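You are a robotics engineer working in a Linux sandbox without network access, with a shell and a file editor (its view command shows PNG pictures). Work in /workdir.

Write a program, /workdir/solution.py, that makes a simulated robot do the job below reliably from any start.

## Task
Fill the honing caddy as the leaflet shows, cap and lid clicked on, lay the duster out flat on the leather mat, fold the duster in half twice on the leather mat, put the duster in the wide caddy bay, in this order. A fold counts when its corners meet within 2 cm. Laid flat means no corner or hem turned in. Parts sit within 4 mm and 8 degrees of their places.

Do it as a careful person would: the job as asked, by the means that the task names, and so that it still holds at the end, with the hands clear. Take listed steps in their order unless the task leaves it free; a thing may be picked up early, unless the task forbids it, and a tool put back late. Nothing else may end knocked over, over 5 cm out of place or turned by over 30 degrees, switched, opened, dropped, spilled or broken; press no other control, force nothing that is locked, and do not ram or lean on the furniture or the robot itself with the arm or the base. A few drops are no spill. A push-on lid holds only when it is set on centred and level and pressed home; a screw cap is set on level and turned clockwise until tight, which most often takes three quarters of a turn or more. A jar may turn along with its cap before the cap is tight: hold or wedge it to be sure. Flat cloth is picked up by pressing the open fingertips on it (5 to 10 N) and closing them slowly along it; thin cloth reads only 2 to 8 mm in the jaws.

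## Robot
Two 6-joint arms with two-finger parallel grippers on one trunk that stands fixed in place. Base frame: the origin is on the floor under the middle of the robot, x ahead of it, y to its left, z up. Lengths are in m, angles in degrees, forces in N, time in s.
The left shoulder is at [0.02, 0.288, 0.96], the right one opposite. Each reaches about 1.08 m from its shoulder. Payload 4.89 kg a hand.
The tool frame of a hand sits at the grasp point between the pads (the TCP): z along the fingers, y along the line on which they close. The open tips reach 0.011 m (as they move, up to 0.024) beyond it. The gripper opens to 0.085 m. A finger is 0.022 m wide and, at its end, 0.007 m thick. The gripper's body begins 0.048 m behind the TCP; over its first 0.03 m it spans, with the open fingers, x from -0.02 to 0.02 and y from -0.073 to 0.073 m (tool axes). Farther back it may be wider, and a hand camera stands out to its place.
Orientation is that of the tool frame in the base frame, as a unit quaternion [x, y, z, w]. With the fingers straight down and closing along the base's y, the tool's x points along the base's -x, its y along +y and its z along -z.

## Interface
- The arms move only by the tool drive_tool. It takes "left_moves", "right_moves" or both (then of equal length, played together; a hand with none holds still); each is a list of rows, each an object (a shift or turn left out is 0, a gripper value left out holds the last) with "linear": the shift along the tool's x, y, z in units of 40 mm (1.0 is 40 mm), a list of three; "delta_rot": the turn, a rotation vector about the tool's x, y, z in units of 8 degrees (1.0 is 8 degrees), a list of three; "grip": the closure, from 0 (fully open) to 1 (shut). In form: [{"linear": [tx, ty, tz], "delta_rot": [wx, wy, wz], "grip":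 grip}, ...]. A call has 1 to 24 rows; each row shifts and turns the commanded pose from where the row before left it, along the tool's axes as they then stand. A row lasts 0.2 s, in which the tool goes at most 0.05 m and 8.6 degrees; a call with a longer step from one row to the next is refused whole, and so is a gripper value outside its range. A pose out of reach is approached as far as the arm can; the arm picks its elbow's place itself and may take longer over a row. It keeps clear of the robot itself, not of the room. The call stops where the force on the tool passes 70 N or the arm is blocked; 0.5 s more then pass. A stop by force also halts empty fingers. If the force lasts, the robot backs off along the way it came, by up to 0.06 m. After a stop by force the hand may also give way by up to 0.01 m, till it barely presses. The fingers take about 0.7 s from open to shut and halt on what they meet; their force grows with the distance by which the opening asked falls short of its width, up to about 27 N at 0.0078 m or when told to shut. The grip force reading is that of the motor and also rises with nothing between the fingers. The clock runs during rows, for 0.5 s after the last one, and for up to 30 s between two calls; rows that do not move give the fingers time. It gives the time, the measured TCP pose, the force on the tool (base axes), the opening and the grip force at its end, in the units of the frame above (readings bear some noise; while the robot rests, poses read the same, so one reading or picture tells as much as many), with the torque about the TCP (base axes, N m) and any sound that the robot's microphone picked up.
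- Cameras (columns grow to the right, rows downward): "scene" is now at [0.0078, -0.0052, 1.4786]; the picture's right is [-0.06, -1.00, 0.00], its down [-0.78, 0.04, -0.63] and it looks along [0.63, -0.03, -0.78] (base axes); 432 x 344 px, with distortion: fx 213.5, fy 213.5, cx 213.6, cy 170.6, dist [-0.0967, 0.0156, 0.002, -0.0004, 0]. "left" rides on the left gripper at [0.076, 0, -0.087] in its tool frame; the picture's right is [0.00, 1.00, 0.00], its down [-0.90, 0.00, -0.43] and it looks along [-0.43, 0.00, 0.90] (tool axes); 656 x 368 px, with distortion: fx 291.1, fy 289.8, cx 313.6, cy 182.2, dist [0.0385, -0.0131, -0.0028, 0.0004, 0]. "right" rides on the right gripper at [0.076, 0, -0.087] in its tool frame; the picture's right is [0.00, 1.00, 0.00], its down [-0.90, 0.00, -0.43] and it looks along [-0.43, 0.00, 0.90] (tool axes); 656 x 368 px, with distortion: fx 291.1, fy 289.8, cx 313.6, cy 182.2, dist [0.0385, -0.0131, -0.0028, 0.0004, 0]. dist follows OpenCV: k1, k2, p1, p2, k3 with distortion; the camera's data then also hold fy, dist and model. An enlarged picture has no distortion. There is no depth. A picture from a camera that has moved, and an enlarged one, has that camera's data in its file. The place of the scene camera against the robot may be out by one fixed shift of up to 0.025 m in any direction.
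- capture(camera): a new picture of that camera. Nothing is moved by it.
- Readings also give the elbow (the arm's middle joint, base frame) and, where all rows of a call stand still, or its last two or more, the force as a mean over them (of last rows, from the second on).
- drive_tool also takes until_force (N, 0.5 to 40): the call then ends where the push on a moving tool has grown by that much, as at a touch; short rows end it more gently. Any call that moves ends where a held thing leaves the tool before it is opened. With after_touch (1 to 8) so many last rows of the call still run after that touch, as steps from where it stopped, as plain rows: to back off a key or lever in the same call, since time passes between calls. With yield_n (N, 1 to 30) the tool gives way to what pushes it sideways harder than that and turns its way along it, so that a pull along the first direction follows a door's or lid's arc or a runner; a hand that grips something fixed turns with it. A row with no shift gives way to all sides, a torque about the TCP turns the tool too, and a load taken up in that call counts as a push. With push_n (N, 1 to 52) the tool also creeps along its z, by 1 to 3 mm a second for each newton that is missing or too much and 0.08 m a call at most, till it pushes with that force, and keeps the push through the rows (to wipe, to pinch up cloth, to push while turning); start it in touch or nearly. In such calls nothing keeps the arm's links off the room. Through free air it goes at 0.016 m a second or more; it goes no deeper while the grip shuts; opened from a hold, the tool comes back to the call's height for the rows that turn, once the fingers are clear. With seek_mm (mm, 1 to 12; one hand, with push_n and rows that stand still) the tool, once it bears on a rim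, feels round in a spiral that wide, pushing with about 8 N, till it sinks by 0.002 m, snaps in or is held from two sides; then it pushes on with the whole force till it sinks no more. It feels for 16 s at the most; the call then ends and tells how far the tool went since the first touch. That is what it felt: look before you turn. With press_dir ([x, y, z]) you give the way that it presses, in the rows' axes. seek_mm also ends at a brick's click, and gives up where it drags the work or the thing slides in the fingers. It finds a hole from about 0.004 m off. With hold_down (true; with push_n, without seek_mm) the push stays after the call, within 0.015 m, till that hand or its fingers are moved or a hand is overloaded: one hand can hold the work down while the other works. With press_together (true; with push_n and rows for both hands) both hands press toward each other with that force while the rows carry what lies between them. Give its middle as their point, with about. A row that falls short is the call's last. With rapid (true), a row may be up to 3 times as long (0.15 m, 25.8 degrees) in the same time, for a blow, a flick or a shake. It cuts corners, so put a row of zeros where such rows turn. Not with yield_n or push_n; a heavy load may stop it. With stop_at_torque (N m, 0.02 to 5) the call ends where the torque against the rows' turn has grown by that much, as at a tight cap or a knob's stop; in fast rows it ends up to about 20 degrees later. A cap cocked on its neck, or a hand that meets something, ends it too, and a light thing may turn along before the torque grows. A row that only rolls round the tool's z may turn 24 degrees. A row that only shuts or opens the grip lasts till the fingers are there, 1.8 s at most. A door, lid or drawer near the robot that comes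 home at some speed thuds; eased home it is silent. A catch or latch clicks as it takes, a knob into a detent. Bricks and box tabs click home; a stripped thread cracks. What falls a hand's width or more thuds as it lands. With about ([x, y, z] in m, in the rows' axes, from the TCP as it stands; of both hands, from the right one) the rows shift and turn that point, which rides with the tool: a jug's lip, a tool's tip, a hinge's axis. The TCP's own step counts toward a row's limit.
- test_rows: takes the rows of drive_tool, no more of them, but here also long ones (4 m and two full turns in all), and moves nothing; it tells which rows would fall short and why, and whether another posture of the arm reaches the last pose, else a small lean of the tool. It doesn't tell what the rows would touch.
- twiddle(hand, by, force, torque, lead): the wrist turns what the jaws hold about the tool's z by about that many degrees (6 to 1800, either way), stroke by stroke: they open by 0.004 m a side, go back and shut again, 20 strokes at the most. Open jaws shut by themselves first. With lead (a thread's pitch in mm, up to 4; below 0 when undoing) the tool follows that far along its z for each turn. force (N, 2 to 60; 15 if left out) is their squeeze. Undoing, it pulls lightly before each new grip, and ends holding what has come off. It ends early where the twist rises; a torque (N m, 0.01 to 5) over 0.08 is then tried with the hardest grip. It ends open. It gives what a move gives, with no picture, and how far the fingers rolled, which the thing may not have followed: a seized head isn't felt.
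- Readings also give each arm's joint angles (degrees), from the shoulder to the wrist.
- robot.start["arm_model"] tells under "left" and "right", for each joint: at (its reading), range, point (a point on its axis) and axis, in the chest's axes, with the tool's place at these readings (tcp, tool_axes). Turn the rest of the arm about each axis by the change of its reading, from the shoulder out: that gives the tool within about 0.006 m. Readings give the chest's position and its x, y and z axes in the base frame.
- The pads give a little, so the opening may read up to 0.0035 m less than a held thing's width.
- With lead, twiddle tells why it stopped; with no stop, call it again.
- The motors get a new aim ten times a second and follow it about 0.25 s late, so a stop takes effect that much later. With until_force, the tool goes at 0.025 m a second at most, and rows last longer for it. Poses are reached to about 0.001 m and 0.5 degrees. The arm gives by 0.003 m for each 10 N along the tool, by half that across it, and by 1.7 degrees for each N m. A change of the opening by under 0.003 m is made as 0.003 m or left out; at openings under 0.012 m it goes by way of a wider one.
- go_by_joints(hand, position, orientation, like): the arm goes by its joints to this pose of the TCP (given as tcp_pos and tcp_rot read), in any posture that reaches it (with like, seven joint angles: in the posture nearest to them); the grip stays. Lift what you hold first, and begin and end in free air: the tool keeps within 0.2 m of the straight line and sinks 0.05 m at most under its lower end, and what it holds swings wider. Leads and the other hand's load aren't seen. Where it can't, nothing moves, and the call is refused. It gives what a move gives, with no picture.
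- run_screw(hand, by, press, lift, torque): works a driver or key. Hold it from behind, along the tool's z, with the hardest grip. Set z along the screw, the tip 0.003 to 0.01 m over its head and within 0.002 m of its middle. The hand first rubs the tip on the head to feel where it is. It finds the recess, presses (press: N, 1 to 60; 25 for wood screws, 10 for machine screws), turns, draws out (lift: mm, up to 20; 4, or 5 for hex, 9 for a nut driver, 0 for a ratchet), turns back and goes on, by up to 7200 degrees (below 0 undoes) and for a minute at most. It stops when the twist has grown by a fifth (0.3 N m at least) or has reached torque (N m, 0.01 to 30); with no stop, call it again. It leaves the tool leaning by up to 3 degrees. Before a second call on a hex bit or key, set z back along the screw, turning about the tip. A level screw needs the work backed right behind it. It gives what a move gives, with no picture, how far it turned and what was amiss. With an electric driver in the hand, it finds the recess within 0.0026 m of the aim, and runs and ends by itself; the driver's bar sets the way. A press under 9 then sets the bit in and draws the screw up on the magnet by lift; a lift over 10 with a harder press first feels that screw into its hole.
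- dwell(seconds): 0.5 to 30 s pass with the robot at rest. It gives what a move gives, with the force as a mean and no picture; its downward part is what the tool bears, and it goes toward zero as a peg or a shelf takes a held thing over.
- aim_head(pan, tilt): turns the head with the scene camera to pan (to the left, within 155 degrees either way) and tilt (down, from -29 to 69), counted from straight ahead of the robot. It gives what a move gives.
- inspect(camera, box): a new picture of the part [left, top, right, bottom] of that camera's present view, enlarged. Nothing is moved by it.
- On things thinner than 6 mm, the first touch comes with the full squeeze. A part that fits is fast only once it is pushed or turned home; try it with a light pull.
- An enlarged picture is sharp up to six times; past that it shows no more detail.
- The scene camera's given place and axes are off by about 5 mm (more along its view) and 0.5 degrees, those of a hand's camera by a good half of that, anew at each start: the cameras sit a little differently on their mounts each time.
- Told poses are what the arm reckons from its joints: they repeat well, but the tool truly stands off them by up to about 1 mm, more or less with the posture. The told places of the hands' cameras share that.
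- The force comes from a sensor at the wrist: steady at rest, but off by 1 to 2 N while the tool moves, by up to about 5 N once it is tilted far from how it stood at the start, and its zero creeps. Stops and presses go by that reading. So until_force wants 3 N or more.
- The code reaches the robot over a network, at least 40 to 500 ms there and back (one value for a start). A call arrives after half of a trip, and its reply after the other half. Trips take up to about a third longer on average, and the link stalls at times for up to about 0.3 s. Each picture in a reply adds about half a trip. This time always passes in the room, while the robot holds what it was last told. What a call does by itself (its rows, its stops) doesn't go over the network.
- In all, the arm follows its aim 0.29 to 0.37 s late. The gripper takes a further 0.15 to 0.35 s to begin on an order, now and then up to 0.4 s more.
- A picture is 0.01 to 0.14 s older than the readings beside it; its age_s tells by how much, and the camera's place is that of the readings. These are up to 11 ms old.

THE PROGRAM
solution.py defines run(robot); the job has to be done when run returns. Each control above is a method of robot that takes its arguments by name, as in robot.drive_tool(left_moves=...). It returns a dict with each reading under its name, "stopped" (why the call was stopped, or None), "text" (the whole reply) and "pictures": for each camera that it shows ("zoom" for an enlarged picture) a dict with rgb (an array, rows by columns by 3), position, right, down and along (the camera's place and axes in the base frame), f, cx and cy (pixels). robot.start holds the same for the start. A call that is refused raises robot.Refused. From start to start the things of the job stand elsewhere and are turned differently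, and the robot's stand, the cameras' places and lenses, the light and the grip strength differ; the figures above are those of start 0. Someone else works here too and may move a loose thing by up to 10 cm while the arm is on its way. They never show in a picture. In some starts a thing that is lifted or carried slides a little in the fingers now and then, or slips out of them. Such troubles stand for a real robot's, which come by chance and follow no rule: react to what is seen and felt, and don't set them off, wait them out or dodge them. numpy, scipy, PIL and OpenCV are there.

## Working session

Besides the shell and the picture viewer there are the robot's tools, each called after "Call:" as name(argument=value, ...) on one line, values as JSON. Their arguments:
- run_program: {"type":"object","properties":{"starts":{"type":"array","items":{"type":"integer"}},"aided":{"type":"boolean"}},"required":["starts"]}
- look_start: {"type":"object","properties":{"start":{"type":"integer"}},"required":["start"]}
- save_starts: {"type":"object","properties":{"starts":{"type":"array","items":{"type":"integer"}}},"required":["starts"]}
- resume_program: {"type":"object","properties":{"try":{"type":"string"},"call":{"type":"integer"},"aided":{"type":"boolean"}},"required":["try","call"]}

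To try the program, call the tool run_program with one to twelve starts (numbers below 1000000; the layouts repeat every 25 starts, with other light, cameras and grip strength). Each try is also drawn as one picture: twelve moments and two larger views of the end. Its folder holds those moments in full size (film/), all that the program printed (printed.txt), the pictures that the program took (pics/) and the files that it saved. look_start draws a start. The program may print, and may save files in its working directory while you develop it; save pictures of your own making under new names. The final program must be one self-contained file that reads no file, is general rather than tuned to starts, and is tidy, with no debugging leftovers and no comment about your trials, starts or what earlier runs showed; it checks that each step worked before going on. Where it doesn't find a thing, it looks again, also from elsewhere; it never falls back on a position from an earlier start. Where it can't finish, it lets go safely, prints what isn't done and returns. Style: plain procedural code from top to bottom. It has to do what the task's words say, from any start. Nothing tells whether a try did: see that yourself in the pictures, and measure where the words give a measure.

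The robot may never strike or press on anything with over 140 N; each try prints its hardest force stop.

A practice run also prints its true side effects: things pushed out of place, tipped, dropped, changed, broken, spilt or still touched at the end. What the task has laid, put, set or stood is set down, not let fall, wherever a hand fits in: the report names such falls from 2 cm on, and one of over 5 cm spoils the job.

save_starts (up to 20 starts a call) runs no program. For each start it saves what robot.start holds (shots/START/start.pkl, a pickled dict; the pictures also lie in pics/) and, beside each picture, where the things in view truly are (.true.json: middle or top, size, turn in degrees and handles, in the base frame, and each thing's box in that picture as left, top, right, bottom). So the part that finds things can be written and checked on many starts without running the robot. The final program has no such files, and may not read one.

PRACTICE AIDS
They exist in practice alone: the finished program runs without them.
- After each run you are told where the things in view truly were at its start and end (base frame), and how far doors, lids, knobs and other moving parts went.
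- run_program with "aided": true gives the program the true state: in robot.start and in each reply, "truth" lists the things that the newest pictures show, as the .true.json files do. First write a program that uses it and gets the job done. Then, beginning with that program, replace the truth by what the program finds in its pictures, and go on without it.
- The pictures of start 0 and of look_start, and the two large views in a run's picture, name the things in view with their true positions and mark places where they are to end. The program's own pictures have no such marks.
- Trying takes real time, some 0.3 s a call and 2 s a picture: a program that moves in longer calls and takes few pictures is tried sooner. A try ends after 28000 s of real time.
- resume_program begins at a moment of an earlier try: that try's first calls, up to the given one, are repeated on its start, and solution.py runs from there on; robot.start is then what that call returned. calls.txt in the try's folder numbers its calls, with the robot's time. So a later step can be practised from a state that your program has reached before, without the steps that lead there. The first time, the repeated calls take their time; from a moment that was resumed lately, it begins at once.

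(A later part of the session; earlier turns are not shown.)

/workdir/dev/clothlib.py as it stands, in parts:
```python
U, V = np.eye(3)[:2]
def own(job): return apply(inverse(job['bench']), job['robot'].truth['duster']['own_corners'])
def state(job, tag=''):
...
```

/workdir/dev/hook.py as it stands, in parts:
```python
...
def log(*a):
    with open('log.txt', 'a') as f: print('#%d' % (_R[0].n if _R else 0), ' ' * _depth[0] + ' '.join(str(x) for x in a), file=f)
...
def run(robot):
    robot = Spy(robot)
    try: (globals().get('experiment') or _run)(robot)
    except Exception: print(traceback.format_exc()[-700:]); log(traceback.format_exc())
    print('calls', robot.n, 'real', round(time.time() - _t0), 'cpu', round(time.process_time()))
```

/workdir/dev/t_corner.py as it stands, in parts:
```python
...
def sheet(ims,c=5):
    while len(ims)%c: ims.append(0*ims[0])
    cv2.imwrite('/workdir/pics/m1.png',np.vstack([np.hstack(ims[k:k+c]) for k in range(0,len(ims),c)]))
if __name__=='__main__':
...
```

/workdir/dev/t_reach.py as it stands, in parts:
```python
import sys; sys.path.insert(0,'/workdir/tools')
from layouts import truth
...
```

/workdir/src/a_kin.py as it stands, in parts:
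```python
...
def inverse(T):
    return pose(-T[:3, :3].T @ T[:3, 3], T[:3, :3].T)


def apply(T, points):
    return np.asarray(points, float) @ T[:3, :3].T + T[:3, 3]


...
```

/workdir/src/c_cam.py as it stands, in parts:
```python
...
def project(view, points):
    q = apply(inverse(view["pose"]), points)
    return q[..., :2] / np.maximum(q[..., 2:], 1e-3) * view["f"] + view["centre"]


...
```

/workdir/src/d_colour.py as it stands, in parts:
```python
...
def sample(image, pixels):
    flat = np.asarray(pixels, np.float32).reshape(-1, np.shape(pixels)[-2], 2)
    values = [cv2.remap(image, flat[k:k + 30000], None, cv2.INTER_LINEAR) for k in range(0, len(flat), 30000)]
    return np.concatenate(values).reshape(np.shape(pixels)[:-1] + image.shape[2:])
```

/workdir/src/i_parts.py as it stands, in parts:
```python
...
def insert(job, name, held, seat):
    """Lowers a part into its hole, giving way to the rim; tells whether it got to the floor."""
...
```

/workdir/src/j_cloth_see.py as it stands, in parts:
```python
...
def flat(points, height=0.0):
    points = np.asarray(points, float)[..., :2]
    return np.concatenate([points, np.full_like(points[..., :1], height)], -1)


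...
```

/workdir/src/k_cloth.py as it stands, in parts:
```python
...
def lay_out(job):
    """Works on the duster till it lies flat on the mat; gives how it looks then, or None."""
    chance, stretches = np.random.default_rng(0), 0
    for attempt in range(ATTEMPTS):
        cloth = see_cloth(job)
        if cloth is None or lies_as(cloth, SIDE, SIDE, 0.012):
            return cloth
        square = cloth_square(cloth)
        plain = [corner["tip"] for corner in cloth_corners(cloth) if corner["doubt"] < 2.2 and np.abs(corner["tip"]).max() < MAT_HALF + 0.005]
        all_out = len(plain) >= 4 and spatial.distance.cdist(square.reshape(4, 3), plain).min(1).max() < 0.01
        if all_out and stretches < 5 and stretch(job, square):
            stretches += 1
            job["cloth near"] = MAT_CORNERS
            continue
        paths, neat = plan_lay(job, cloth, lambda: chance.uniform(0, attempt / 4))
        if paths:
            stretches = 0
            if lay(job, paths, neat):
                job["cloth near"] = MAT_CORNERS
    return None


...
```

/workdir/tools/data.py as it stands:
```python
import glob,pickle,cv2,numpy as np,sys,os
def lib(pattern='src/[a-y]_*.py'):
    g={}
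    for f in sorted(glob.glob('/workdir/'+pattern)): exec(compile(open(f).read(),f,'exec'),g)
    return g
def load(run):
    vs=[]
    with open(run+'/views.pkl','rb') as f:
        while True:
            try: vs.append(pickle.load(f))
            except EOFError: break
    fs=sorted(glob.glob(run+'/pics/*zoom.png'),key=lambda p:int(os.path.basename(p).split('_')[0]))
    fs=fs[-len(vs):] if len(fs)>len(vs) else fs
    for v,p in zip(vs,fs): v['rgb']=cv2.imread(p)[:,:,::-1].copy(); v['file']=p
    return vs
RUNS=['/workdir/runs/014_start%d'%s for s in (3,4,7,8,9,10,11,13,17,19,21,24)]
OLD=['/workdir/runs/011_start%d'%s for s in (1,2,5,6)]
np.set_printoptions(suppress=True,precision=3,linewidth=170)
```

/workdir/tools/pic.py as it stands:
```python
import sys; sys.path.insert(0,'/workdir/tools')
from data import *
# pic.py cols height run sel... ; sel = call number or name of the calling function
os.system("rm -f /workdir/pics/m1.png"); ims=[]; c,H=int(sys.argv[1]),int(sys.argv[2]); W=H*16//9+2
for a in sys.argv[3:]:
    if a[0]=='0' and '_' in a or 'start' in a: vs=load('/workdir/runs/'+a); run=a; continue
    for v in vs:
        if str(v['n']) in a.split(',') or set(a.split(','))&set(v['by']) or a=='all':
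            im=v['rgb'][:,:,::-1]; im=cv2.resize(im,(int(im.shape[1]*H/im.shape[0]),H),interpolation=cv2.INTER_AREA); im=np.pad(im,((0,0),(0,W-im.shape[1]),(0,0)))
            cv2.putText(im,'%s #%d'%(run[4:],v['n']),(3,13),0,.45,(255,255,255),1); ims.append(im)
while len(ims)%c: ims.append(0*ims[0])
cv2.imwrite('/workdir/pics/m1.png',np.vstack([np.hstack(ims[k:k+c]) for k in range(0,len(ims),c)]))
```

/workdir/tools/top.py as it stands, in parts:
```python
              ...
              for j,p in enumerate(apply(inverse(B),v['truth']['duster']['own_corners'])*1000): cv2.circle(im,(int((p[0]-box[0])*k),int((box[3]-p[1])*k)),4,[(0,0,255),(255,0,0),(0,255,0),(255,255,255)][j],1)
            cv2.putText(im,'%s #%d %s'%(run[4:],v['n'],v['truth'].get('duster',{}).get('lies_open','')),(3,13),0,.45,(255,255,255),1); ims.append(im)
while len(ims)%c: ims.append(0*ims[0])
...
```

Call:
run_program(starts=[0,2,3,5,6,8,10,11,13,17], aided=true)

```text
start 0: the program ran to its end; ended at 295 s after 144 calls; force stops 0; side effects: none; picture: runs/024_start0/film.png
truly, at the start (base frame, m): honing caddy middle [0.845, -0.231, 0.755], turned -42.0 degrees; coarse bench stone middle [0.736, -0.326, 0.761], turned -47.0 degrees; coarse slip stone middle [0.796, -0.433, 0.746], turned 0.0 degrees; medium bench stone middle [0.613, -0.2, 0.761], turned -38.0 degrees; medium slip stone middle [0.698, -0.377, 0.746], turned -135.0 degrees; fine bench stone middle [0.939, -0.603, 0.761], turned -161.0 degrees; fine slip stone middle [0.623, -0.312, 0.746], turned -135.0 degrees; brass wire brush middle [0.87, -0.542, 0.746], turned -129.0 degrees; honing oil bottle middle [1.028, -0.412, 0.79], turned 98.0 degrees; polishing paste pot middle [1.102, -0.459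, 0.764], turned 71.0 degrees; nozzle cap middle [0.577, -0.114, 0.754], turned -62.0 degrees; paste pot lid middle [0.487, -0.163, 0.746], turned 53.0 degrees; duster middle [0.421, -0.048, 0.754], its own corners [[0.529, -0.089, 0.749], [0.482, -0.117, 0.744], [0.306, -0.001, 0.741], [0.477, 0.046, 0.741]], 41% lying open; leather mat top [0.651, 0.092, 0.743], turned -45.0 degrees; wide caddy bay top [0.79, -0.182, 0.748], turned -42.0 degrees
truly, at the end (base frame, m): honing caddy middle [0.845, -0.231, 0.755], turned -42.0 degrees; coarse bench stone middle [0.736, -0.326, 0.761], turned -47.0 degrees; coarse slip stone middle [0.796, -0.433, 0.746], turned 0.0 degrees; medium bench stone middle [0.613, -0.2, 0.761], turned -38.0 degrees; medium slip stone middle [0.698, -0.377, 0.746], turned -135.0 degrees; fine slip stone middle [0.623, -0.312, 0.746], turned -135.0 degrees; honing oil bottle middle [1.028, -0.412, 0.79], turned 98.0 degrees; polishing paste pot middle [1.102, -0.459, 0.764], turned 71.0 degrees; nozzle cap middle [0.577, -0.114, 0.754], turned -62.0 degrees; paste pot lid middle [0.487, -0.163, 0.746], turned 53.0 degrees; duster middle [0.66, 0.116, 0.746], its own corners [[0.535, 0.068, 0.744], [0.624, -0.029, 0.748], [0.818, 0.11, 0.744], [0.755, 0.164, 0.748]], 68% lying open; leather mat top [0.651, 0.092, 0.743], turned -45.0 degrees; wide caddy bay top [0.79, -0.182, 0.748], turned -42.0 degrees; honing caddy leaflet middle [1.039, -0.093, 0.873], turned -45.0 degrees
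calls 144 real 1052 cpu 24

start 2: the program ran to its end; ended at 381 s after 180 calls; force stops 0; side effects: none; picture: runs/024_start2/film.png
truly, at the start (base frame, m): honing caddy middle [0.893, -0.218, 0.755], turned 134.0 degrees; coarse bench stone middle [0.785, -0.323, 0.761], turned -52.0 degrees; coarse slip stone middle [0.838, -0.469, 0.746], turned 0.0 degrees; medium bench stone middle [0.552, -0.223, 0.761], turned -42.0 degrees; medium slip stone middle [0.759, -0.384, 0.746], turned 0.0 degrees; fine bench stone middle [0.711, -0.392, 0.761], turned -48.0 degrees; fine slip stone middle [0.647, -0.116, 0.746], turned 45.0 degrees; brass wire brush middle [0.976, -0.434, 0.746], turned -125.0 degrees; honing oil bottle middle [1.073, -0.441, 0.79], turned 107.0 degrees; polishing paste pot middle [1.023, -0.535, 0.764], turned -127.0 degrees; nozzle cap middle [0.58, -0.086, 0.754], turned 7.0 degrees; paste pot lid middle [0.683, -0.234, 0.746], turned -64.0 degrees; duster middle [0.473, -0.036, 0.758], its own corners [[0.577, -0.062, 0.754], [0.516, -0.1, 0.75], [0.368, 0.012, 0.741], [0.538, 0.022, 0.741]], 35% lying open; leather mat top [0.686, 0.127, 0.743], turned -45.0 degrees; wide caddy bay top [0.944, -0.271, 0.748], turned 134.0 degrees
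truly, at the end (base frame, m): honing caddy middle [0.893, -0.218, 0.755], turned 134.0 degrees; coarse bench stone middle [0.785, -0.323, 0.761], turned -52.0 degrees; medium bench stone middle [0.552, -0.223, 0.761], turned -42.0 degrees; fine slip stone middle [0.647, -0.116, 0.746], turned 45.0 degrees; honing oil bottle middle [1.073, -0.441, 0.79], turned 107.0 degrees; polishing paste pot middle [1.023, -0.535, 0.764], turned -127.0 degrees; nozzle cap middle [0.58, -0.086, 0.754], turned 7.0 degrees; paste pot lid middle [0.683, -0.234, 0.746], turned -64.0 degrees; duster middle [0.667, 0.172, 0.749], its own corners [[0.778, 0.142, 0.751], [0.632, 0.244, 0.748], [0.557, 0.116, 0.744], [0.684, 0.031, 0.746]], 59% lying open; leather mat top [0.686, 0.127, 0.743], turned -45.0 degrees; wide caddy bay top [0.944, -0.271, 0.748], turned 134.0 degrees
calls 180 real 1438 cpu 39

start 3: the program ran to its end; ended at 489 s after 193 calls; force stops 0; side effects: none; picture: runs/024_start3/film.png
truly, at the start (base frame, m): honing caddy middle [0.903, -0.193, 0.755], turned -47.0 degrees; coarse bench stone middle [0.779, -0.276, 0.761], turned -46.0 degrees; coarse slip stone middle [0.856, -0.391, 0.746], turned 0.0 degrees; medium bench stone middle [0.69, -0.197, 0.761], turned -41.0 degrees; medium slip stone middle [0.752, -0.324, 0.746], turned -135.0 degrees; fine bench stone middle [0.873, -0.358, 0.761], turned -46.0 degrees; fine slip stone middle [0.663, -0.233, 0.746], turned 0.0 degrees; brass wire brush middle [0.96, -0.434, 0.746], turned -139.0 degrees; honing oil bottle middle [1.024, -0.451, 0.79], turned 156.0 degrees; polishing paste pot middle [1.1, -0.368, 0.764], turned -112.0 degrees; nozzle cap middle [0.669,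 -0.046, 0.754], turned -24.0 degrees; paste pot lid middle [0.584, -0.115, 0.746], turned -23.0 degrees; duster middle [0.492, 0.023, 0.754], its own corners [[0.6, -0.018, 0.749], [0.553, -0.046, 0.744], [0.377, 0.07, 0.741], [0.547, 0.117, 0.741]], 41% lying open; leather mat top [0.721, 0.163, 0.743], turned -45.0 degrees; wide caddy bay top [0.853, -0.139, 0.748], turned -47.0 degrees
truly, at the end (base frame, m): honing caddy middle [0.903, -0.193, 0.755], turned -47.0 degrees; coarse bench stone middle [0.779, -0.276, 0.761], turned -46.0 degrees; coarse slip stone middle [0.856, -0.391, 0.746], turned 0.0 degrees; medium bench stone middle [0.69, -0.197, 0.761], turned -41.0 degrees; medium slip stone middle [0.752, -0.324, 0.746], turned -135.0 degrees; fine bench stone middle [0.873, -0.358, 0.761], turned -46.0 degrees; fine slip stone middle [0.663, -0.233, 0.746], turned 0.0 degrees; brass wire brush middle [0.96, -0.434, 0.746], turned -139.0 degrees; honing oil bottle middle [1.024, -0.451, 0.79], turned 156.0 degrees; polishing paste pot middle [1.1, -0.368, 0.764], turned -112.0 degrees; nozzle cap middle [0.669, -0.046, 0.754], turned -24.0 degrees; paste pot lid middle [0.584, -0.115, 0.746], turned -23.0 degrees; duster middle [0.684, 0.219, 0.754], its own corners [[0.676, 0.245, 0.767], [0.74, 0.199, 0.747], [0.69, 0.092, 0.744], [0.616, 0.143, 0.744]], 38% lying open; leather mat top [0.721, 0.163, 0.743], turned -45.0 degrees; wide caddy bay top [0.853, -0.139, 0.748], turned -47.0 degrees
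calls 193 real 1990 cpu 49

start 5: the program ran to its end; ended at 442 s after 185 calls; force stops 0; side effects: none; picture: runs/024_start5/film.png
truly, at the start (base frame, m): honing caddy middle [0.891, -0.177, 0.755], turned -45.0 degrees; coarse bench stone middle [0.6, -0.198, 0.761], turned -45.0 degrees; coarse slip stone middle [0.853, -0.433, 0.746], turned -135.0 degrees; medium bench stone middle [0.735, -0.227, 0.761], turned -35.0 degrees; medium slip stone middle [0.747, -0.297, 0.746], turned -135.0 degrees; fine bench stone middle [0.855, -0.341, 0.761], turned 148.0 degrees; fine slip stone middle [0.667, -0.216, 0.746], turned 0.0 degrees; brass wire brush middle [0.987, -0.439, 0.746], turned -137.0 degrees; honing oil bottle middle [1.122, -0.276, 0.79], turned 79.0 degrees; polishing paste pot middle [1.053, -0.34, 0.764], turned 85.0 degrees; nozzle cap middle [0.64, -0.042, 0.754], turned 143.0 degrees; paste pot lid middle [0.579, -0.082, 0.746], turned 148.0 degrees; duster middle [0.474, 0.017, 0.757], its own corners [[0.582, -0.002, 0.752], [0.532, -0.042, 0.741], [0.353, 0.046, 0.741], [0.514, 0.104, 0.741]], 35% lying open; leather mat top [0.721, 0.162, 0.743], turned -45.0 degrees; wide caddy bay top [0.839, -0.125, 0.748], turned -45.0 degrees
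truly, at the end (base frame, m): honing caddy middle [0.891, -0.177, 0.755], turned -45.0 degrees; coarse bench stone middle [0.6, -0.198, 0.761], turned -45.0 degrees; medium bench stone middle [0.735, -0.227, 0.761], turned -35.0 degrees; medium slip stone middle [0.747, -0.297, 0.746], turned -135.0 degrees; fine bench stone middle [0.855, -0.341, 0.761], turned 148.0 degrees; fine slip stone middle [0.667, -0.216, 0.746], turned 0.0 degrees; brass wire brush middle [0.987, -0.439, 0.746], turned -137.0 degrees; honing oil bottle middle [1.122, -0.276, 0.79], turned 79.0 degrees; polishing paste pot middle [1.053, -0.34, 0.764], turned 85.0 degrees; nozzle cap middle [0.64, -0.042, 0.754], turned 143.0 degrees; paste pot lid middle [0.579, -0.082, 0.746], turned 148.0 degrees; duster middle [0.706, 0.162, 0.751], its own corners [[0.559, 0.137, 0.744], [0.699, 0.031, 0.749], [0.836, 0.177, 0.744], [0.712, 0.321, 0.748]], 70% lying open; leather mat top [0.721, 0.162, 0.743], turned -45.0 degrees; wide caddy bay top [0.839, -0.125, 0.748], turned -45.0 degrees; honing caddy leaflet middle [1.109, -0.022, 0.873], turned -45.0 degrees
calls 185 real 1780 cpu 40

start 6: the program ran to its end; ended at 396 s after 161 calls; force stops 0; side effects: none; picture: runs/024_start6/film.png
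truly, at the start (base frame, m): honing caddy middle [0.94, -0.265, 0.755], turned -42.0 degrees; coarse bench stone middle [0.849, -0.389, 0.761], turned -62.0 degrees; coarse slip stone middle [0.885, -0.526, 0.746], turned 0.0 degrees; medium bench stone middle [0.744, -0.276, 0.761], turned -53.0 degrees; medium slip stone middle [0.777, -0.383, 0.746], turned 0.0 degrees; fine bench stone middle [0.935, -0.498, 0.761], turned -47.0 degrees; fine slip stone middle [0.701, -0.308, 0.746], turned 0.0 degrees; brass wire brush middle [0.988, -0.559, 0.746], turned -131.0 degrees; honing oil bottle middle [1.109, -0.476, 0.79], turned -30.0 degrees; polishing paste pot middle [1.034, -0.594, 0.764], turned 10.0 degrees; nozzle cap middle [0.637, -0.275, 0.754], turned 168.0 degrees; paste pot lid middle [0.649, -0.204, 0.746], turned -51.0 degrees; duster middle [0.521, -0.1, 0.753], its own corners [[0.63, -0.142, 0.75], [0.582, -0.17, 0.741], [0.42, -0.059, 0.741], [0.558, 0.022, 0.741]], 46% lying open; leather mat top [0.757, 0.057, 0.743], turned -45.0 degrees; wide caddy bay top [0.885, -0.216, 0.748], turned -42.0 degrees
truly, at the end (base frame, m): honing caddy middle [0.94, -0.265, 0.755], turned -42.0 degrees; coarse bench stone middle [0.849, -0.389, 0.761], turned -62.0 degrees; medium bench stone middle [0.744, -0.276, 0.761], turned -53.0 degrees; medium slip stone middle [0.777, -0.383, 0.746], turned 0.0 degrees; fine bench stone middle [0.935, -0.498, 0.761], turned -47.0 degrees; fine slip stone middle [0.701, -0.308, 0.746], turned 0.0 degrees; brass wire brush middle [0.988, -0.559, 0.746], turned -131.0 degrees; nozzle cap middle [0.637, -0.275, 0.754], turned 168.0 degrees; paste pot lid middle [0.649, -0.204, 0.746], turned -51.0 degrees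; duster middle [0.76, 0.061, 0.749], its own corners [[0.754, -0.101, 0.744], [0.869, 0.094, 0.744], [0.758, 0.209, 0.744], [0.599, 0.064, 0.744]], 74% lying open; leather mat top [0.757, 0.057, 0.743], turned -45.0 degrees; wide caddy bay top [0.885, -0.216, 0.748], turned -42.0 degrees; honing caddy leaflet middle [1.145, -0.128, 0.873], turned -45.0 degrees
calls 161 real 1466 cpu 36

start 8: the program ran to its end; ended at 352 s after 147 calls; force stops 0; side effects: none; picture: runs/024_start8/film.png
truly, at the start (base frame, m): honing caddy middle [0.818, -0.24, 0.755], turned -45.0 degrees; coarse bench stone middle [0.735, -0.384, 0.761], turned -43.0 degrees; coarse slip stone middle [0.831, -0.477, 0.746], turned 0.0 degrees; medium bench stone middle [0.576, -0.134, 0.761], turned -111.0 degrees; medium slip stone middle [0.701, -0.432, 0.746], turned 45.0 degrees; fine bench stone middle [0.784, -0.54, 0.761], turned -48.0 degrees; fine slip stone middle [0.625, -0.262, 0.746], turned 0.0 degrees; brass wire brush middle [0.948, -0.444, 0.746], turned -134.0 degrees; honing oil bottle middle [1.019, -0.524, 0.79], turned 46.0 degrees; polishing paste pot middle [1.086, -0.441, 0.764], turned -119.0 degrees; nozzle cap middle [0.675, -0.309, 0.754], turned -111.0 degrees; paste pot lid middle [0.535, -0.237, 0.746], turned 152.0 degrees; duster middle [0.387, -0.039, 0.754], its own corners [[0.498, -0.07, 0.752], [0.438, -0.119, 0.741], [0.253, -0.055, 0.729], [0.415, 0.081, 0.741]], 45% lying open; leather mat top [0.651, 0.092, 0.743], turned -45.0 degrees; wide caddy bay top [0.766, -0.188, 0.748], turned -45.0 degrees
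truly, at the end (base frame, m): honing caddy middle [0.818, -0.24, 0.755], turned -45.0 degrees; coarse bench stone middle [0.735, -0.384, 0.761], turned -43.0 degrees; medium bench stone middle [0.576, -0.134, 0.761], turned -111.0 degrees; medium slip stone middle [0.701, -0.432, 0.746], turned 45.0 degrees; fine slip stone middle [0.625, -0.262, 0.746], turned 0.0 degrees; brass wire brush middle [0.948, -0.444, 0.746], turned -134.0 degrees; polishing paste pot middle [1.086, -0.441, 0.764], turned -119.0 degrees; nozzle cap middle [0.675, -0.309, 0.754], turned -111.0 degrees; paste pot lid middle [0.535, -0.237, 0.746], turned 152.0 degrees; duster middle [0.649, 0.088, 0.746], its own corners [[0.52, 0.042, 0.744], [0.651, -0.08, 0.745], [0.816, 0.096, 0.753], [0.678, 0.222, 0.744]], 86% lying open; leather mat top [0.651, 0.092, 0.743], turned -45.0 degrees; wide caddy bay top [0.766, -0.188, 0.748], turned -45.0 degrees; honing caddy leaflet middle [1.016, -0.112, 0.873], turned -48.0 degrees
calls 147 real 1208 cpu 33

start 10: the program ran to its end; ended at 266 s after 136 calls; force stops 0; side effects: none; picture: runs/024_start10/film.png
truly, at the start (base frame, m): honing caddy middle [0.912, -0.152, 0.755], turned -48.0 degrees; coarse bench stone middle [0.754, -0.349, 0.761], turned 136.0 degrees; coarse slip stone middle [0.862, -0.406, 0.746], turned 0.0 degrees; medium bench stone middle [0.694, -0.152, 0.761], turned -38.0 degrees; medium slip stone middle [0.746, -0.277, 0.746], turned -135.0 degrees; fine bench stone middle [0.85, -0.306, 0.761], turned -54.0 degrees; fine slip stone middle [0.648, -0.177, 0.746], turned -135.0 degrees; brass wire brush middle [0.972, -0.424, 0.746], turned -128.0 degrees; honing oil bottle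 middle [1.111, -0.344, 0.79], turned -124.0 degrees; polishing paste pot middle [0.997, -0.515, 0.764], turned -168.0 degrees; nozzle cap middle [0.691, -0.227, 0.754], turned 119.0 degrees; paste pot lid middle [0.605, -0.086, 0.746], turned 0.0 degrees; duster middle [0.47, 0.04, 0.755], its own corners [[0.567, -0.025, 0.754], [0.504, -0.042, 0.75], [0.339, 0.075, 0.741], [0.518, 0.16, 0.744]], 47% lying open; leather mat top [0.721, 0.162, 0.743], turned -45.0 degrees; wide caddy bay top [0.863, -0.097, 0.748], turned -48.0 degrees
truly, at the end (base frame, m): honing caddy middle [0.912, -0.152, 0.755], turned -48.0 degrees; coarse bench stone middle [0.754, -0.349, 0.761], turned 136.0 degrees; coarse slip stone middle [0.862, -0.406, 0.746], turned 0.0 degrees; medium bench stone middle [0.694, -0.152, 0.761], turned -38.0 degrees; medium slip stone middle [0.746, -0.277, 0.746], turned -135.0 degrees; fine bench stone middle [0.85, -0.306, 0.761], turned -54.0 degrees; fine slip stone middle [0.648, -0.177, 0.746], turned -135.0 degrees; brass wire brush middle [0.972, -0.424, 0.746], turned -128.0 degrees; polishing paste pot middle [0.997, -0.515, 0.764], turned -168.0 degrees; nozzle cap middle [0.691, -0.227, 0.754], turned 119.0 degrees; paste pot lid middle [0.605, -0.086, 0.746], turned 0.0 degrees; duster middle [0.672, 0.204, 0.745], its own corners [[0.823, 0.237, 0.744], [0.676, 0.049, 0.744], [0.57, 0.128, 0.744], [0.747, 0.294, 0.744]], 64% lying open; leather mat top [0.721, 0.162, 0.743], turned -45.0 degrees; wide caddy bay top [0.863, -0.097, 0.748], turned -48.0 degrees; honing caddy leaflet middle [1.109, -0.022, 0.873], turned -45.0 degrees
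calls 136 real 743 cpu 32

start 11: the program ran to its end; ended at 335 s after 144 calls; force stops 0; side effects: none; picture: runs/024_start11/film.png
truly, at the start (base frame, m): honing caddy middle [0.821, -0.231, 0.755], turned -49.0 degrees; coarse bench stone middle [0.493, -0.235, 0.761], turned -40.0 degrees; coarse slip stone middle [0.815, -0.481, 0.746], turned -135.0 degrees; medium bench stone middle [0.658, -0.284, 0.761], turned -31.0 degrees; medium slip stone middle [0.701, -0.416, 0.746], turned -135.0 degrees; fine bench stone middle [0.748, -0.381, 0.761], turned -60.0 degrees; fine slip stone middle [0.608, -0.299, 0.746], turned 0.0 degrees; brass wire brush middle [0.898, -0.546, 0.746], turned -152.0 degrees; honing oil bottle middle [0.984, -0.411, 0.79], turned 106.0 degrees; polishing paste pot middle [1.078, -0.456, 0.764], turned 125.0 degrees; nozzle cap middle [0.617, -0.135, 0.754], turned -137.0 degrees; paste pot lid middle [0.533, -0.185, 0.746], turned 18.0 degrees; duster middle [0.415, -0.044, 0.756], its own corners [[0.51, -0.093, 0.754], [0.453, -0.107, 0.746], [0.275, -0.004, 0.742], [0.494, 0.047, 0.744]], 44% lying open; leather mat top [0.651, 0.092, 0.743], turned -45.0 degrees; wide caddy bay top [0.772, -0.176, 0.748], turned -49.0 degrees
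truly, at the end (base frame, m): honing caddy middle [0.821, -0.231, 0.755], turned -49.0 degrees; coarse bench stone middle [0.493, -0.235, 0.761], turned -40.0 degrees; coarse slip stone middle [0.815, -0.481, 0.746], turned -135.0 degrees; medium bench stone middle [0.658, -0.284, 0.761], turned -31.0 degrees; medium slip stone middle [0.701, -0.416, 0.746], turned -135.0 degrees; fine bench stone middle [0.748, -0.381, 0.761], turned -60.0 degrees; fine slip stone middle [0.608, -0.299, 0.746], turned 0.0 degrees; brass wire brush middle [0.898, -0.546, 0.746], turned -152.0 degrees; honing oil bottle middle [0.984, -0.411, 0.79], turned 106.0 degrees; polishing paste pot middle [1.078, -0.456, 0.764], turned 125.0 degrees; nozzle cap middle [0.617, -0.135, 0.754], turned -137.0 degrees; paste pot lid middle [0.533, -0.185, 0.746], turned 18.0 degrees; duster middle [0.623, 0.086, 0.749], its own corners [[0.467, 0.057, 0.744], [0.63, -0.034, 0.744], [0.756, 0.109, 0.744], [0.63, 0.241, 0.744]], 64% lying open; leather mat top [0.651, 0.092, 0.743], turned -45.0 degrees; wide caddy bay top [0.772, -0.176, 0.748], turned -49.0 degrees; honing caddy leaflet middle [1.027, -0.101, 0.873], turned -44.0 degrees
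calls 144 real 1077 cpu 26

start 13: the program ran to its end; ended at 398 s after 177 calls; force stops 0; side effects: none; picture: runs/024_start13/film.png
truly, at the start (base frame, m): honing caddy middle [0.832, -0.305, 0.755], turned -46.0 degrees; coarse bench stone middle [0.728, -0.406, 0.761], turned -35.0 degrees; coarse slip stone middle [0.78, -0.553, 0.746], turned 0.0 degrees; medium bench stone middle [0.619, -0.315, 0.761], turned -62.0 degrees; medium slip stone middle [0.697, -0.487, 0.746], turned -135.0 degrees; fine bench stone middle [0.929, -0.658, 0.761], turned 23.0 degrees; fine slip stone middle [0.592, -0.369, 0.746], turned 0.0 degrees; brass wire brush middle [0.856, -0.595, 0.746], turned -150.0 degrees; honing oil bottle middle [1.01, -0.445, 0.79], turned 79.0 degrees; polishing paste pot middle [1.114, -0.439, 0.764], turned 141.0 degrees; nozzle cap middle [0.544, -0.188, 0.754], turned -105.0 degrees; paste pot lid middle [0.472, -0.234, 0.746], turned -147.0 degrees; duster middle [0.411, -0.122, 0.756], its own corners [[0.515, -0.157, 0.741], [0.457, -0.202, 0.744], [0.289, -0.079, 0.741], [0.465, -0.052, 0.741]], 37% lying open; leather mat top [0.651, 0.021, 0.743], turned -45.0 degrees; wide caddy bay top [0.781, -0.252, 0.748], turned -46.0 degrees
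truly, at the end (base frame, m): honing caddy middle [0.832, -0.305, 0.755], turned -46.0 degrees; coarse bench stone middle [0.728, -0.406, 0.761], turned -35.0 degrees; coarse slip stone middle [0.78, -0.553, 0.746], turned 0.0 degrees; medium bench stone middle [0.619, -0.315, 0.761], turned -62.0 degrees; medium slip stone middle [0.697, -0.487, 0.746], turned -135.0 degrees; fine bench stone middle [0.929, -0.658, 0.761], turned 23.0 degrees; fine slip stone middle [0.592, -0.369, 0.746], turned 0.0 degrees; brass wire brush middle [0.856, -0.595, 0.746], turned -150.0 degrees; honing oil bottle middle [1.01, -0.445, 0.79], turned 79.0 degrees; polishing paste pot middle [1.114, -0.439, 0.764], turned 141.0 degrees; nozzle cap middle [0.544, -0.188, 0.754], turned -105.0 degrees; paste pot lid middle [0.472, -0.234, 0.746], turned -147.0 degrees; duster middle [0.616, 0.067, 0.75], its own corners [[0.622, -0.075, 0.755], [0.666, 0.091, 0.744], [0.595, 0.118, 0.754], [0.536, 0.01, 0.747]], 45% lying open; leather mat top [0.651, 0.021, 0.743], turned -45.0 degrees; wide caddy bay top [0.781, -0.252, 0.748], turned -46.0 degrees
calls 177 real 1604 cpu 37

start 17: the program ran to its end; ended at 425 s after 182 calls; force stops 0; side effects: none; picture: runs/024_start17/film.png
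truly, at the start (base frame, m): honing caddy middle [0.871, -0.188, 0.755], turned -50.0 degrees; coarse bench stone middle [0.829, -0.403, 0.761], turned -53.0 degrees; coarse slip stone middle [0.814, -0.444, 0.746], turned 0.0 degrees; medium bench stone middle [0.591, -0.134, 0.761], turned -57.0 degrees; medium slip stone middle [0.734, -0.37, 0.746], turned 0.0 degrees; fine bench stone middle [1.075, -0.477, 0.761], turned -176.0 degrees; fine slip stone middle [0.586, -0.228, 0.746], turned 0.0 degrees; brass wire brush middle [0.984, -0.416, 0.746], turned -139.0 degrees; honing oil bottle middle [0.975, -0.526, 0.79], turned -170.0 degrees; polishing paste pot middle [1.1, -0.324, 0.764], turned -33.0 degrees; nozzle cap middle [0.779, -0.304, 0.754], turned 24.0 degrees; paste pot lid middle [0.497, -0.153, 0.746], turned -93.0 degrees; duster middle [0.414, -0.007, 0.752], its own corners [[0.529, -0.042, 0.751], [0.479, -0.072, 0.748], [0.299, 0.025, 0.741], [0.437, 0.116, 0.741]], 46% lying open; leather mat top [0.686, 0.127, 0.743], turned -45.0 degrees; wide caddy bay top [0.824, -0.132, 0.748], turned -50.0 degrees
truly, at the end (base frame, m): honing caddy middle [0.871, -0.188, 0.755], turned -50.0 degrees; medium bench stone middle [0.591, -0.134, 0.761], turned -57.0 degrees; fine bench stone middle [1.075, -0.477, 0.761], turned -176.0 degrees; honing oil bottle middle [0.975, -0.526, 0.79], turned -170.0 degrees; polishing paste pot middle [1.1, -0.324, 0.764], turned -33.0 degrees; duster middle [0.66, 0.182, 0.756], its own corners [[0.684, 0.229, 0.744], [0.554, 0.147, 0.744], [0.672, 0.041, 0.746], [0.754, 0.178, 0.744]], 46% lying open; leather mat top [0.686, 0.127, 0.743], turned -45.0 degrees; wide caddy bay top [0.824, -0.132, 0.748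], turned -50.0 degrees
calls 182 real 1599 cpu 32
```

```bash
cd /workdir; cat > tools/seq.py <<'E'
import sys; sys.path.insert(0,'/workdir/tools')
from data import *
globals().update(lib())
# seq.py px_per_mm run... : one row of top views (2nd of each see_cloth pair) per run; label = action that led to it
k=float(sys.argv[1]); rows=[]; R=int(os.environ.get('R',165)); lo,hi=map(int,os.environ.get('N','1,12').split(','))
for a in sys.argv[2:]:
    vs=[v for v in load('/workdir/runs/'+a) if 'see_cloth' in v['by']]; vs=[v for v,w in zip(vs,vs[1:]+[{'n':1e9}]) if w['n']-v['n']>2]
    L=[(int(l.split()[0][1:]),l) for l in open('/workdir/runs/%s/log.txt'%a) if l[0]=='#']; ims=[]; last=0
    for v in vs:
        lab=' '.join(('neat' if 'PLAN True' in l else 'rough' if 'PLAN False {' in l else l.split('<')[1].split()[0][:9]+('!' if 'False' in l else '') if '<' in l and any(w in l for w in('stretch','fold','stow','lay False','toss')) else '') for n,l in L if last<=n<v['n']).split(); last=v['n']
        B=v['job']['bench']; g=flat(np.dstack(np.meshgrid(np.arange(-R,R,1/k),np.arange(R,-R,-1/k)))/1000,.004)
        im=sample(v['rgb'].astype(np.float32),project(v,apply(B,g)))[:,:,::-1]; im=np.clip(im*215/np.percentile(im[...,2],97),0,255).astype(np.uint8).copy()
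        if 'duster' in v['truth']:
            for j,p in enumerate(apply(inverse(B),v['truth']['duster']['own_corners'])*1000): cv2.circle(im,(int((p[0]+R)*k),int((R-p[1])*k)),3,[(0,0,255),(255,0,0),(0,255,0),(255,255,255)][j],1)
        cv2.putText(im,'%s #%d %s'%(a[9:],v['n'],' '.join(lab)),(2,10),0,.38,(255,255,255),1); ims.append(im)
    rows.append(ims[lo:hi] if hi else ims[lo:])
n=max(map(len,rows)); cv2.imwrite('/workdir/pics/m1.png',np.vstack([np.hstack(r+[0*im]*(n-len(r))) for r in rows]))
E
python tools/seq.py .6 024_start{0,2,3,5,6,8,10,11,13,17}
```

```text
(no output)
```

View /workdir/pics/m1.png

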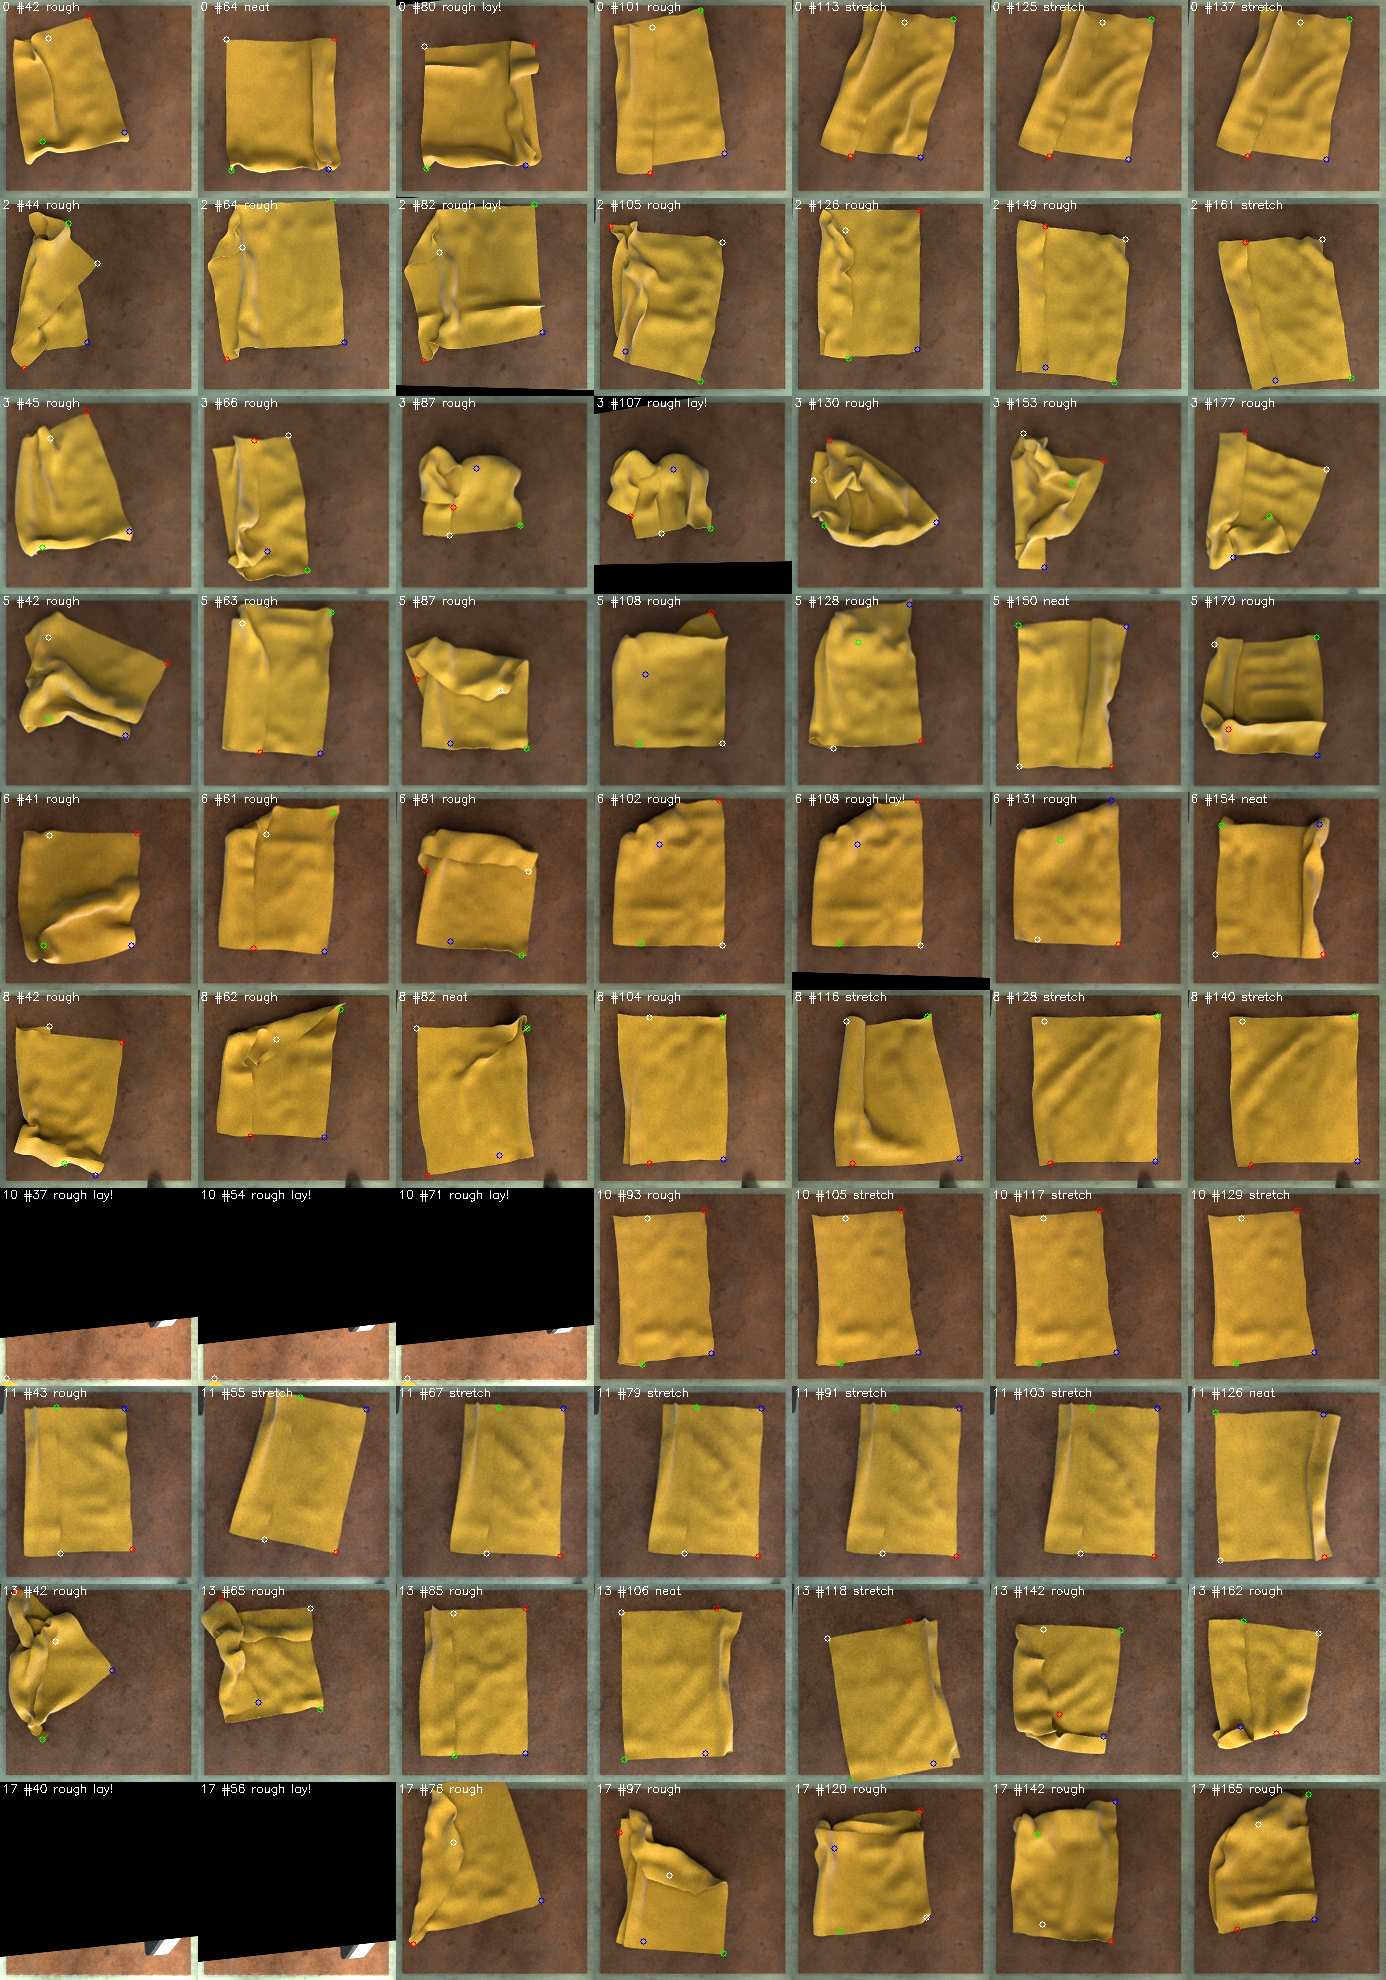

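```bash
cd /workdir; for s in 0 5 6 11 13; do grep -A28 'PLAN True' runs/024_start$s/log.txt | grep -E 'CLOTH|PINCH' | head -4 | cut -c1-150; done; grep -E 'CLOTH|PINCH' runs/024_start11/log.txt | head -5 | cut -c1-170; python tools/pic.py 4 230 024_start11 $(grep -E 'CLOTH (hang|down)' runs/024_start11/log.txt | cut -d' ' -f1 | tr -d '#' | paste -sd,)  024_start0 $(grep -E 'CLOTH (hang|down)' runs/024_start0/log.txt | sed -n 3,4p| cut -d' ' -f1 | tr -d '#' | paste -sd,) 024_start13 $(grep -E 'CLOTH (hang|down)' runs/024_start13/log.txt | sed -n 7,8p| cut -d' ' -f1 | tr -d '#' | paste -sd,)
```

```text
#52   PINCH 2.7 l 2.7 r 3.2
#55   CLOTH hang [[19,109,199],[25,-104,193],[4,-106,62],[6,94,55]] sides [212 133 201 145] 0.17 top 222.0 real 463
#57   CLOTH down [[49,107,4],[56,-106,16],[-110,-118,5],[-118,99,4]] sides [213 168 217 167] 0.64 top 29.0 real 503
#64  CLOTH area 0.67 [170 180 202 212] [[62,101,4],[52,-117,5],[-110,-119,4],[-118,99,4]] sides [218 162 218 180] 0.66 top 28.0 real 535
#138   PINCH 2.0 l 2.0 r 2.0
#141   CLOTH hang [[26,-126,192],[28,119,194],[7,108,58],[-5,-116,58]] sides [245 138 224 137] 0.18 top 229.0 real 1383
#143   CLOTH down [[51,-124,4],[57,114,4],[-119,112,4],[-115,-123,6]] sides [238 176 236 166] 0.68 top 27.0 real 1412
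#150  CLOTH area 0.69 [152 179 232 237] [[39,-123,4],[63,110,6],[-117,112,4],[-115,-123,6]] sides [235 180 236 154] 0.66 top 25.0 real 1436
#142   PINCH 2.9 l 2.9 r 2.9
#145   CLOTH hang [[21,-112,191],[16,109,189],[32,100,69],[3,-105,59]] sides [221 121 207 134] 0.14 top 226.0 real 1375
#147   CLOTH down [[52,-110,6],[51,107,5],[-109,110,4],[-119,-105,4]] sides [218 160 215 171] 0.59 top 28.0 real 1409
#154  CLOTH area 0.65 [175 170 224 229] [[61,-106,4],[54,110,4],[-109,110,4],[-119,-105,4]] sides [216 163 215 180] 0.62 top 36.0 real 1436
#114   PINCH 2.0 l 2.3 r 2.0
#117   CLOTH hang [[25,-124,193],[21,120,187],[0,119,55],[0,-120,56]] sides [244 134 239 139] 0.16 top 231.0 real 770
#119   CLOTH down [[58,-120,4],[52,118,5],[-119,123,4],[-116,-122,4]] sides [238 171 245 174] 0.69 top 30.0 real 807
#126  CLOTH area 0.79 [184 206 244 233] [[62,-121,4],[60,117,4],[-119,121,4],[-111,-125,4]] sides [238 179 246 173] 0.77 top 32.0 real 835
#94   PINCH 2.0 l 2.4 r 2.0
#97   CLOTH hang [[22,124,188],[21,-118,173],[-4,-125,58],[-10,112,53]] sides [242 118 238 139] 0.13 top 219.0 real 940
#99   CLOTH down [[43,122,3],[20,-118,3],[-116,-127,7],[-120,118,4]] sides [242 136 245 163] 0.68 top 25.0 real 971
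#106  CLOTH area 0.78 [175 195 245 235] [[39,124,4],[20,-118,4],[-114,-128,8],[-120,118,4]] sides [242 135 246 158] 0.75 top 20.0 real 993
#21  CLOTH area 0.43 [ 93 139 221 174] [[32,-228,14],[2,-278,6],[-197,-331,2],[-78,-140,4]] sides [ 59 206 225 141] 0.44 top 52.0 real 65
#31   PINCH 2.0 l 2.3 r 2.0
#34   CLOTH hang [[9,-108,90],[8,123,97],[27,129,232],[21,-112,212]] sides [231 136 242 123] 0.16 top 260.0 real 259
#36   CLOTH down [[55,-108,7],[43,127,5],[-72,128,5],[-61,-112,4]] sides [235 115 240 116] 0.66 top 33.0 real 292
#43  CLOTH area 0.73 [177 164 245 236] [[55,-108,7],[43,127,6],[-71,128,5],[-63,-115,6]] sides [235 115 243 119] 0.69 top 20.0 real 324
```

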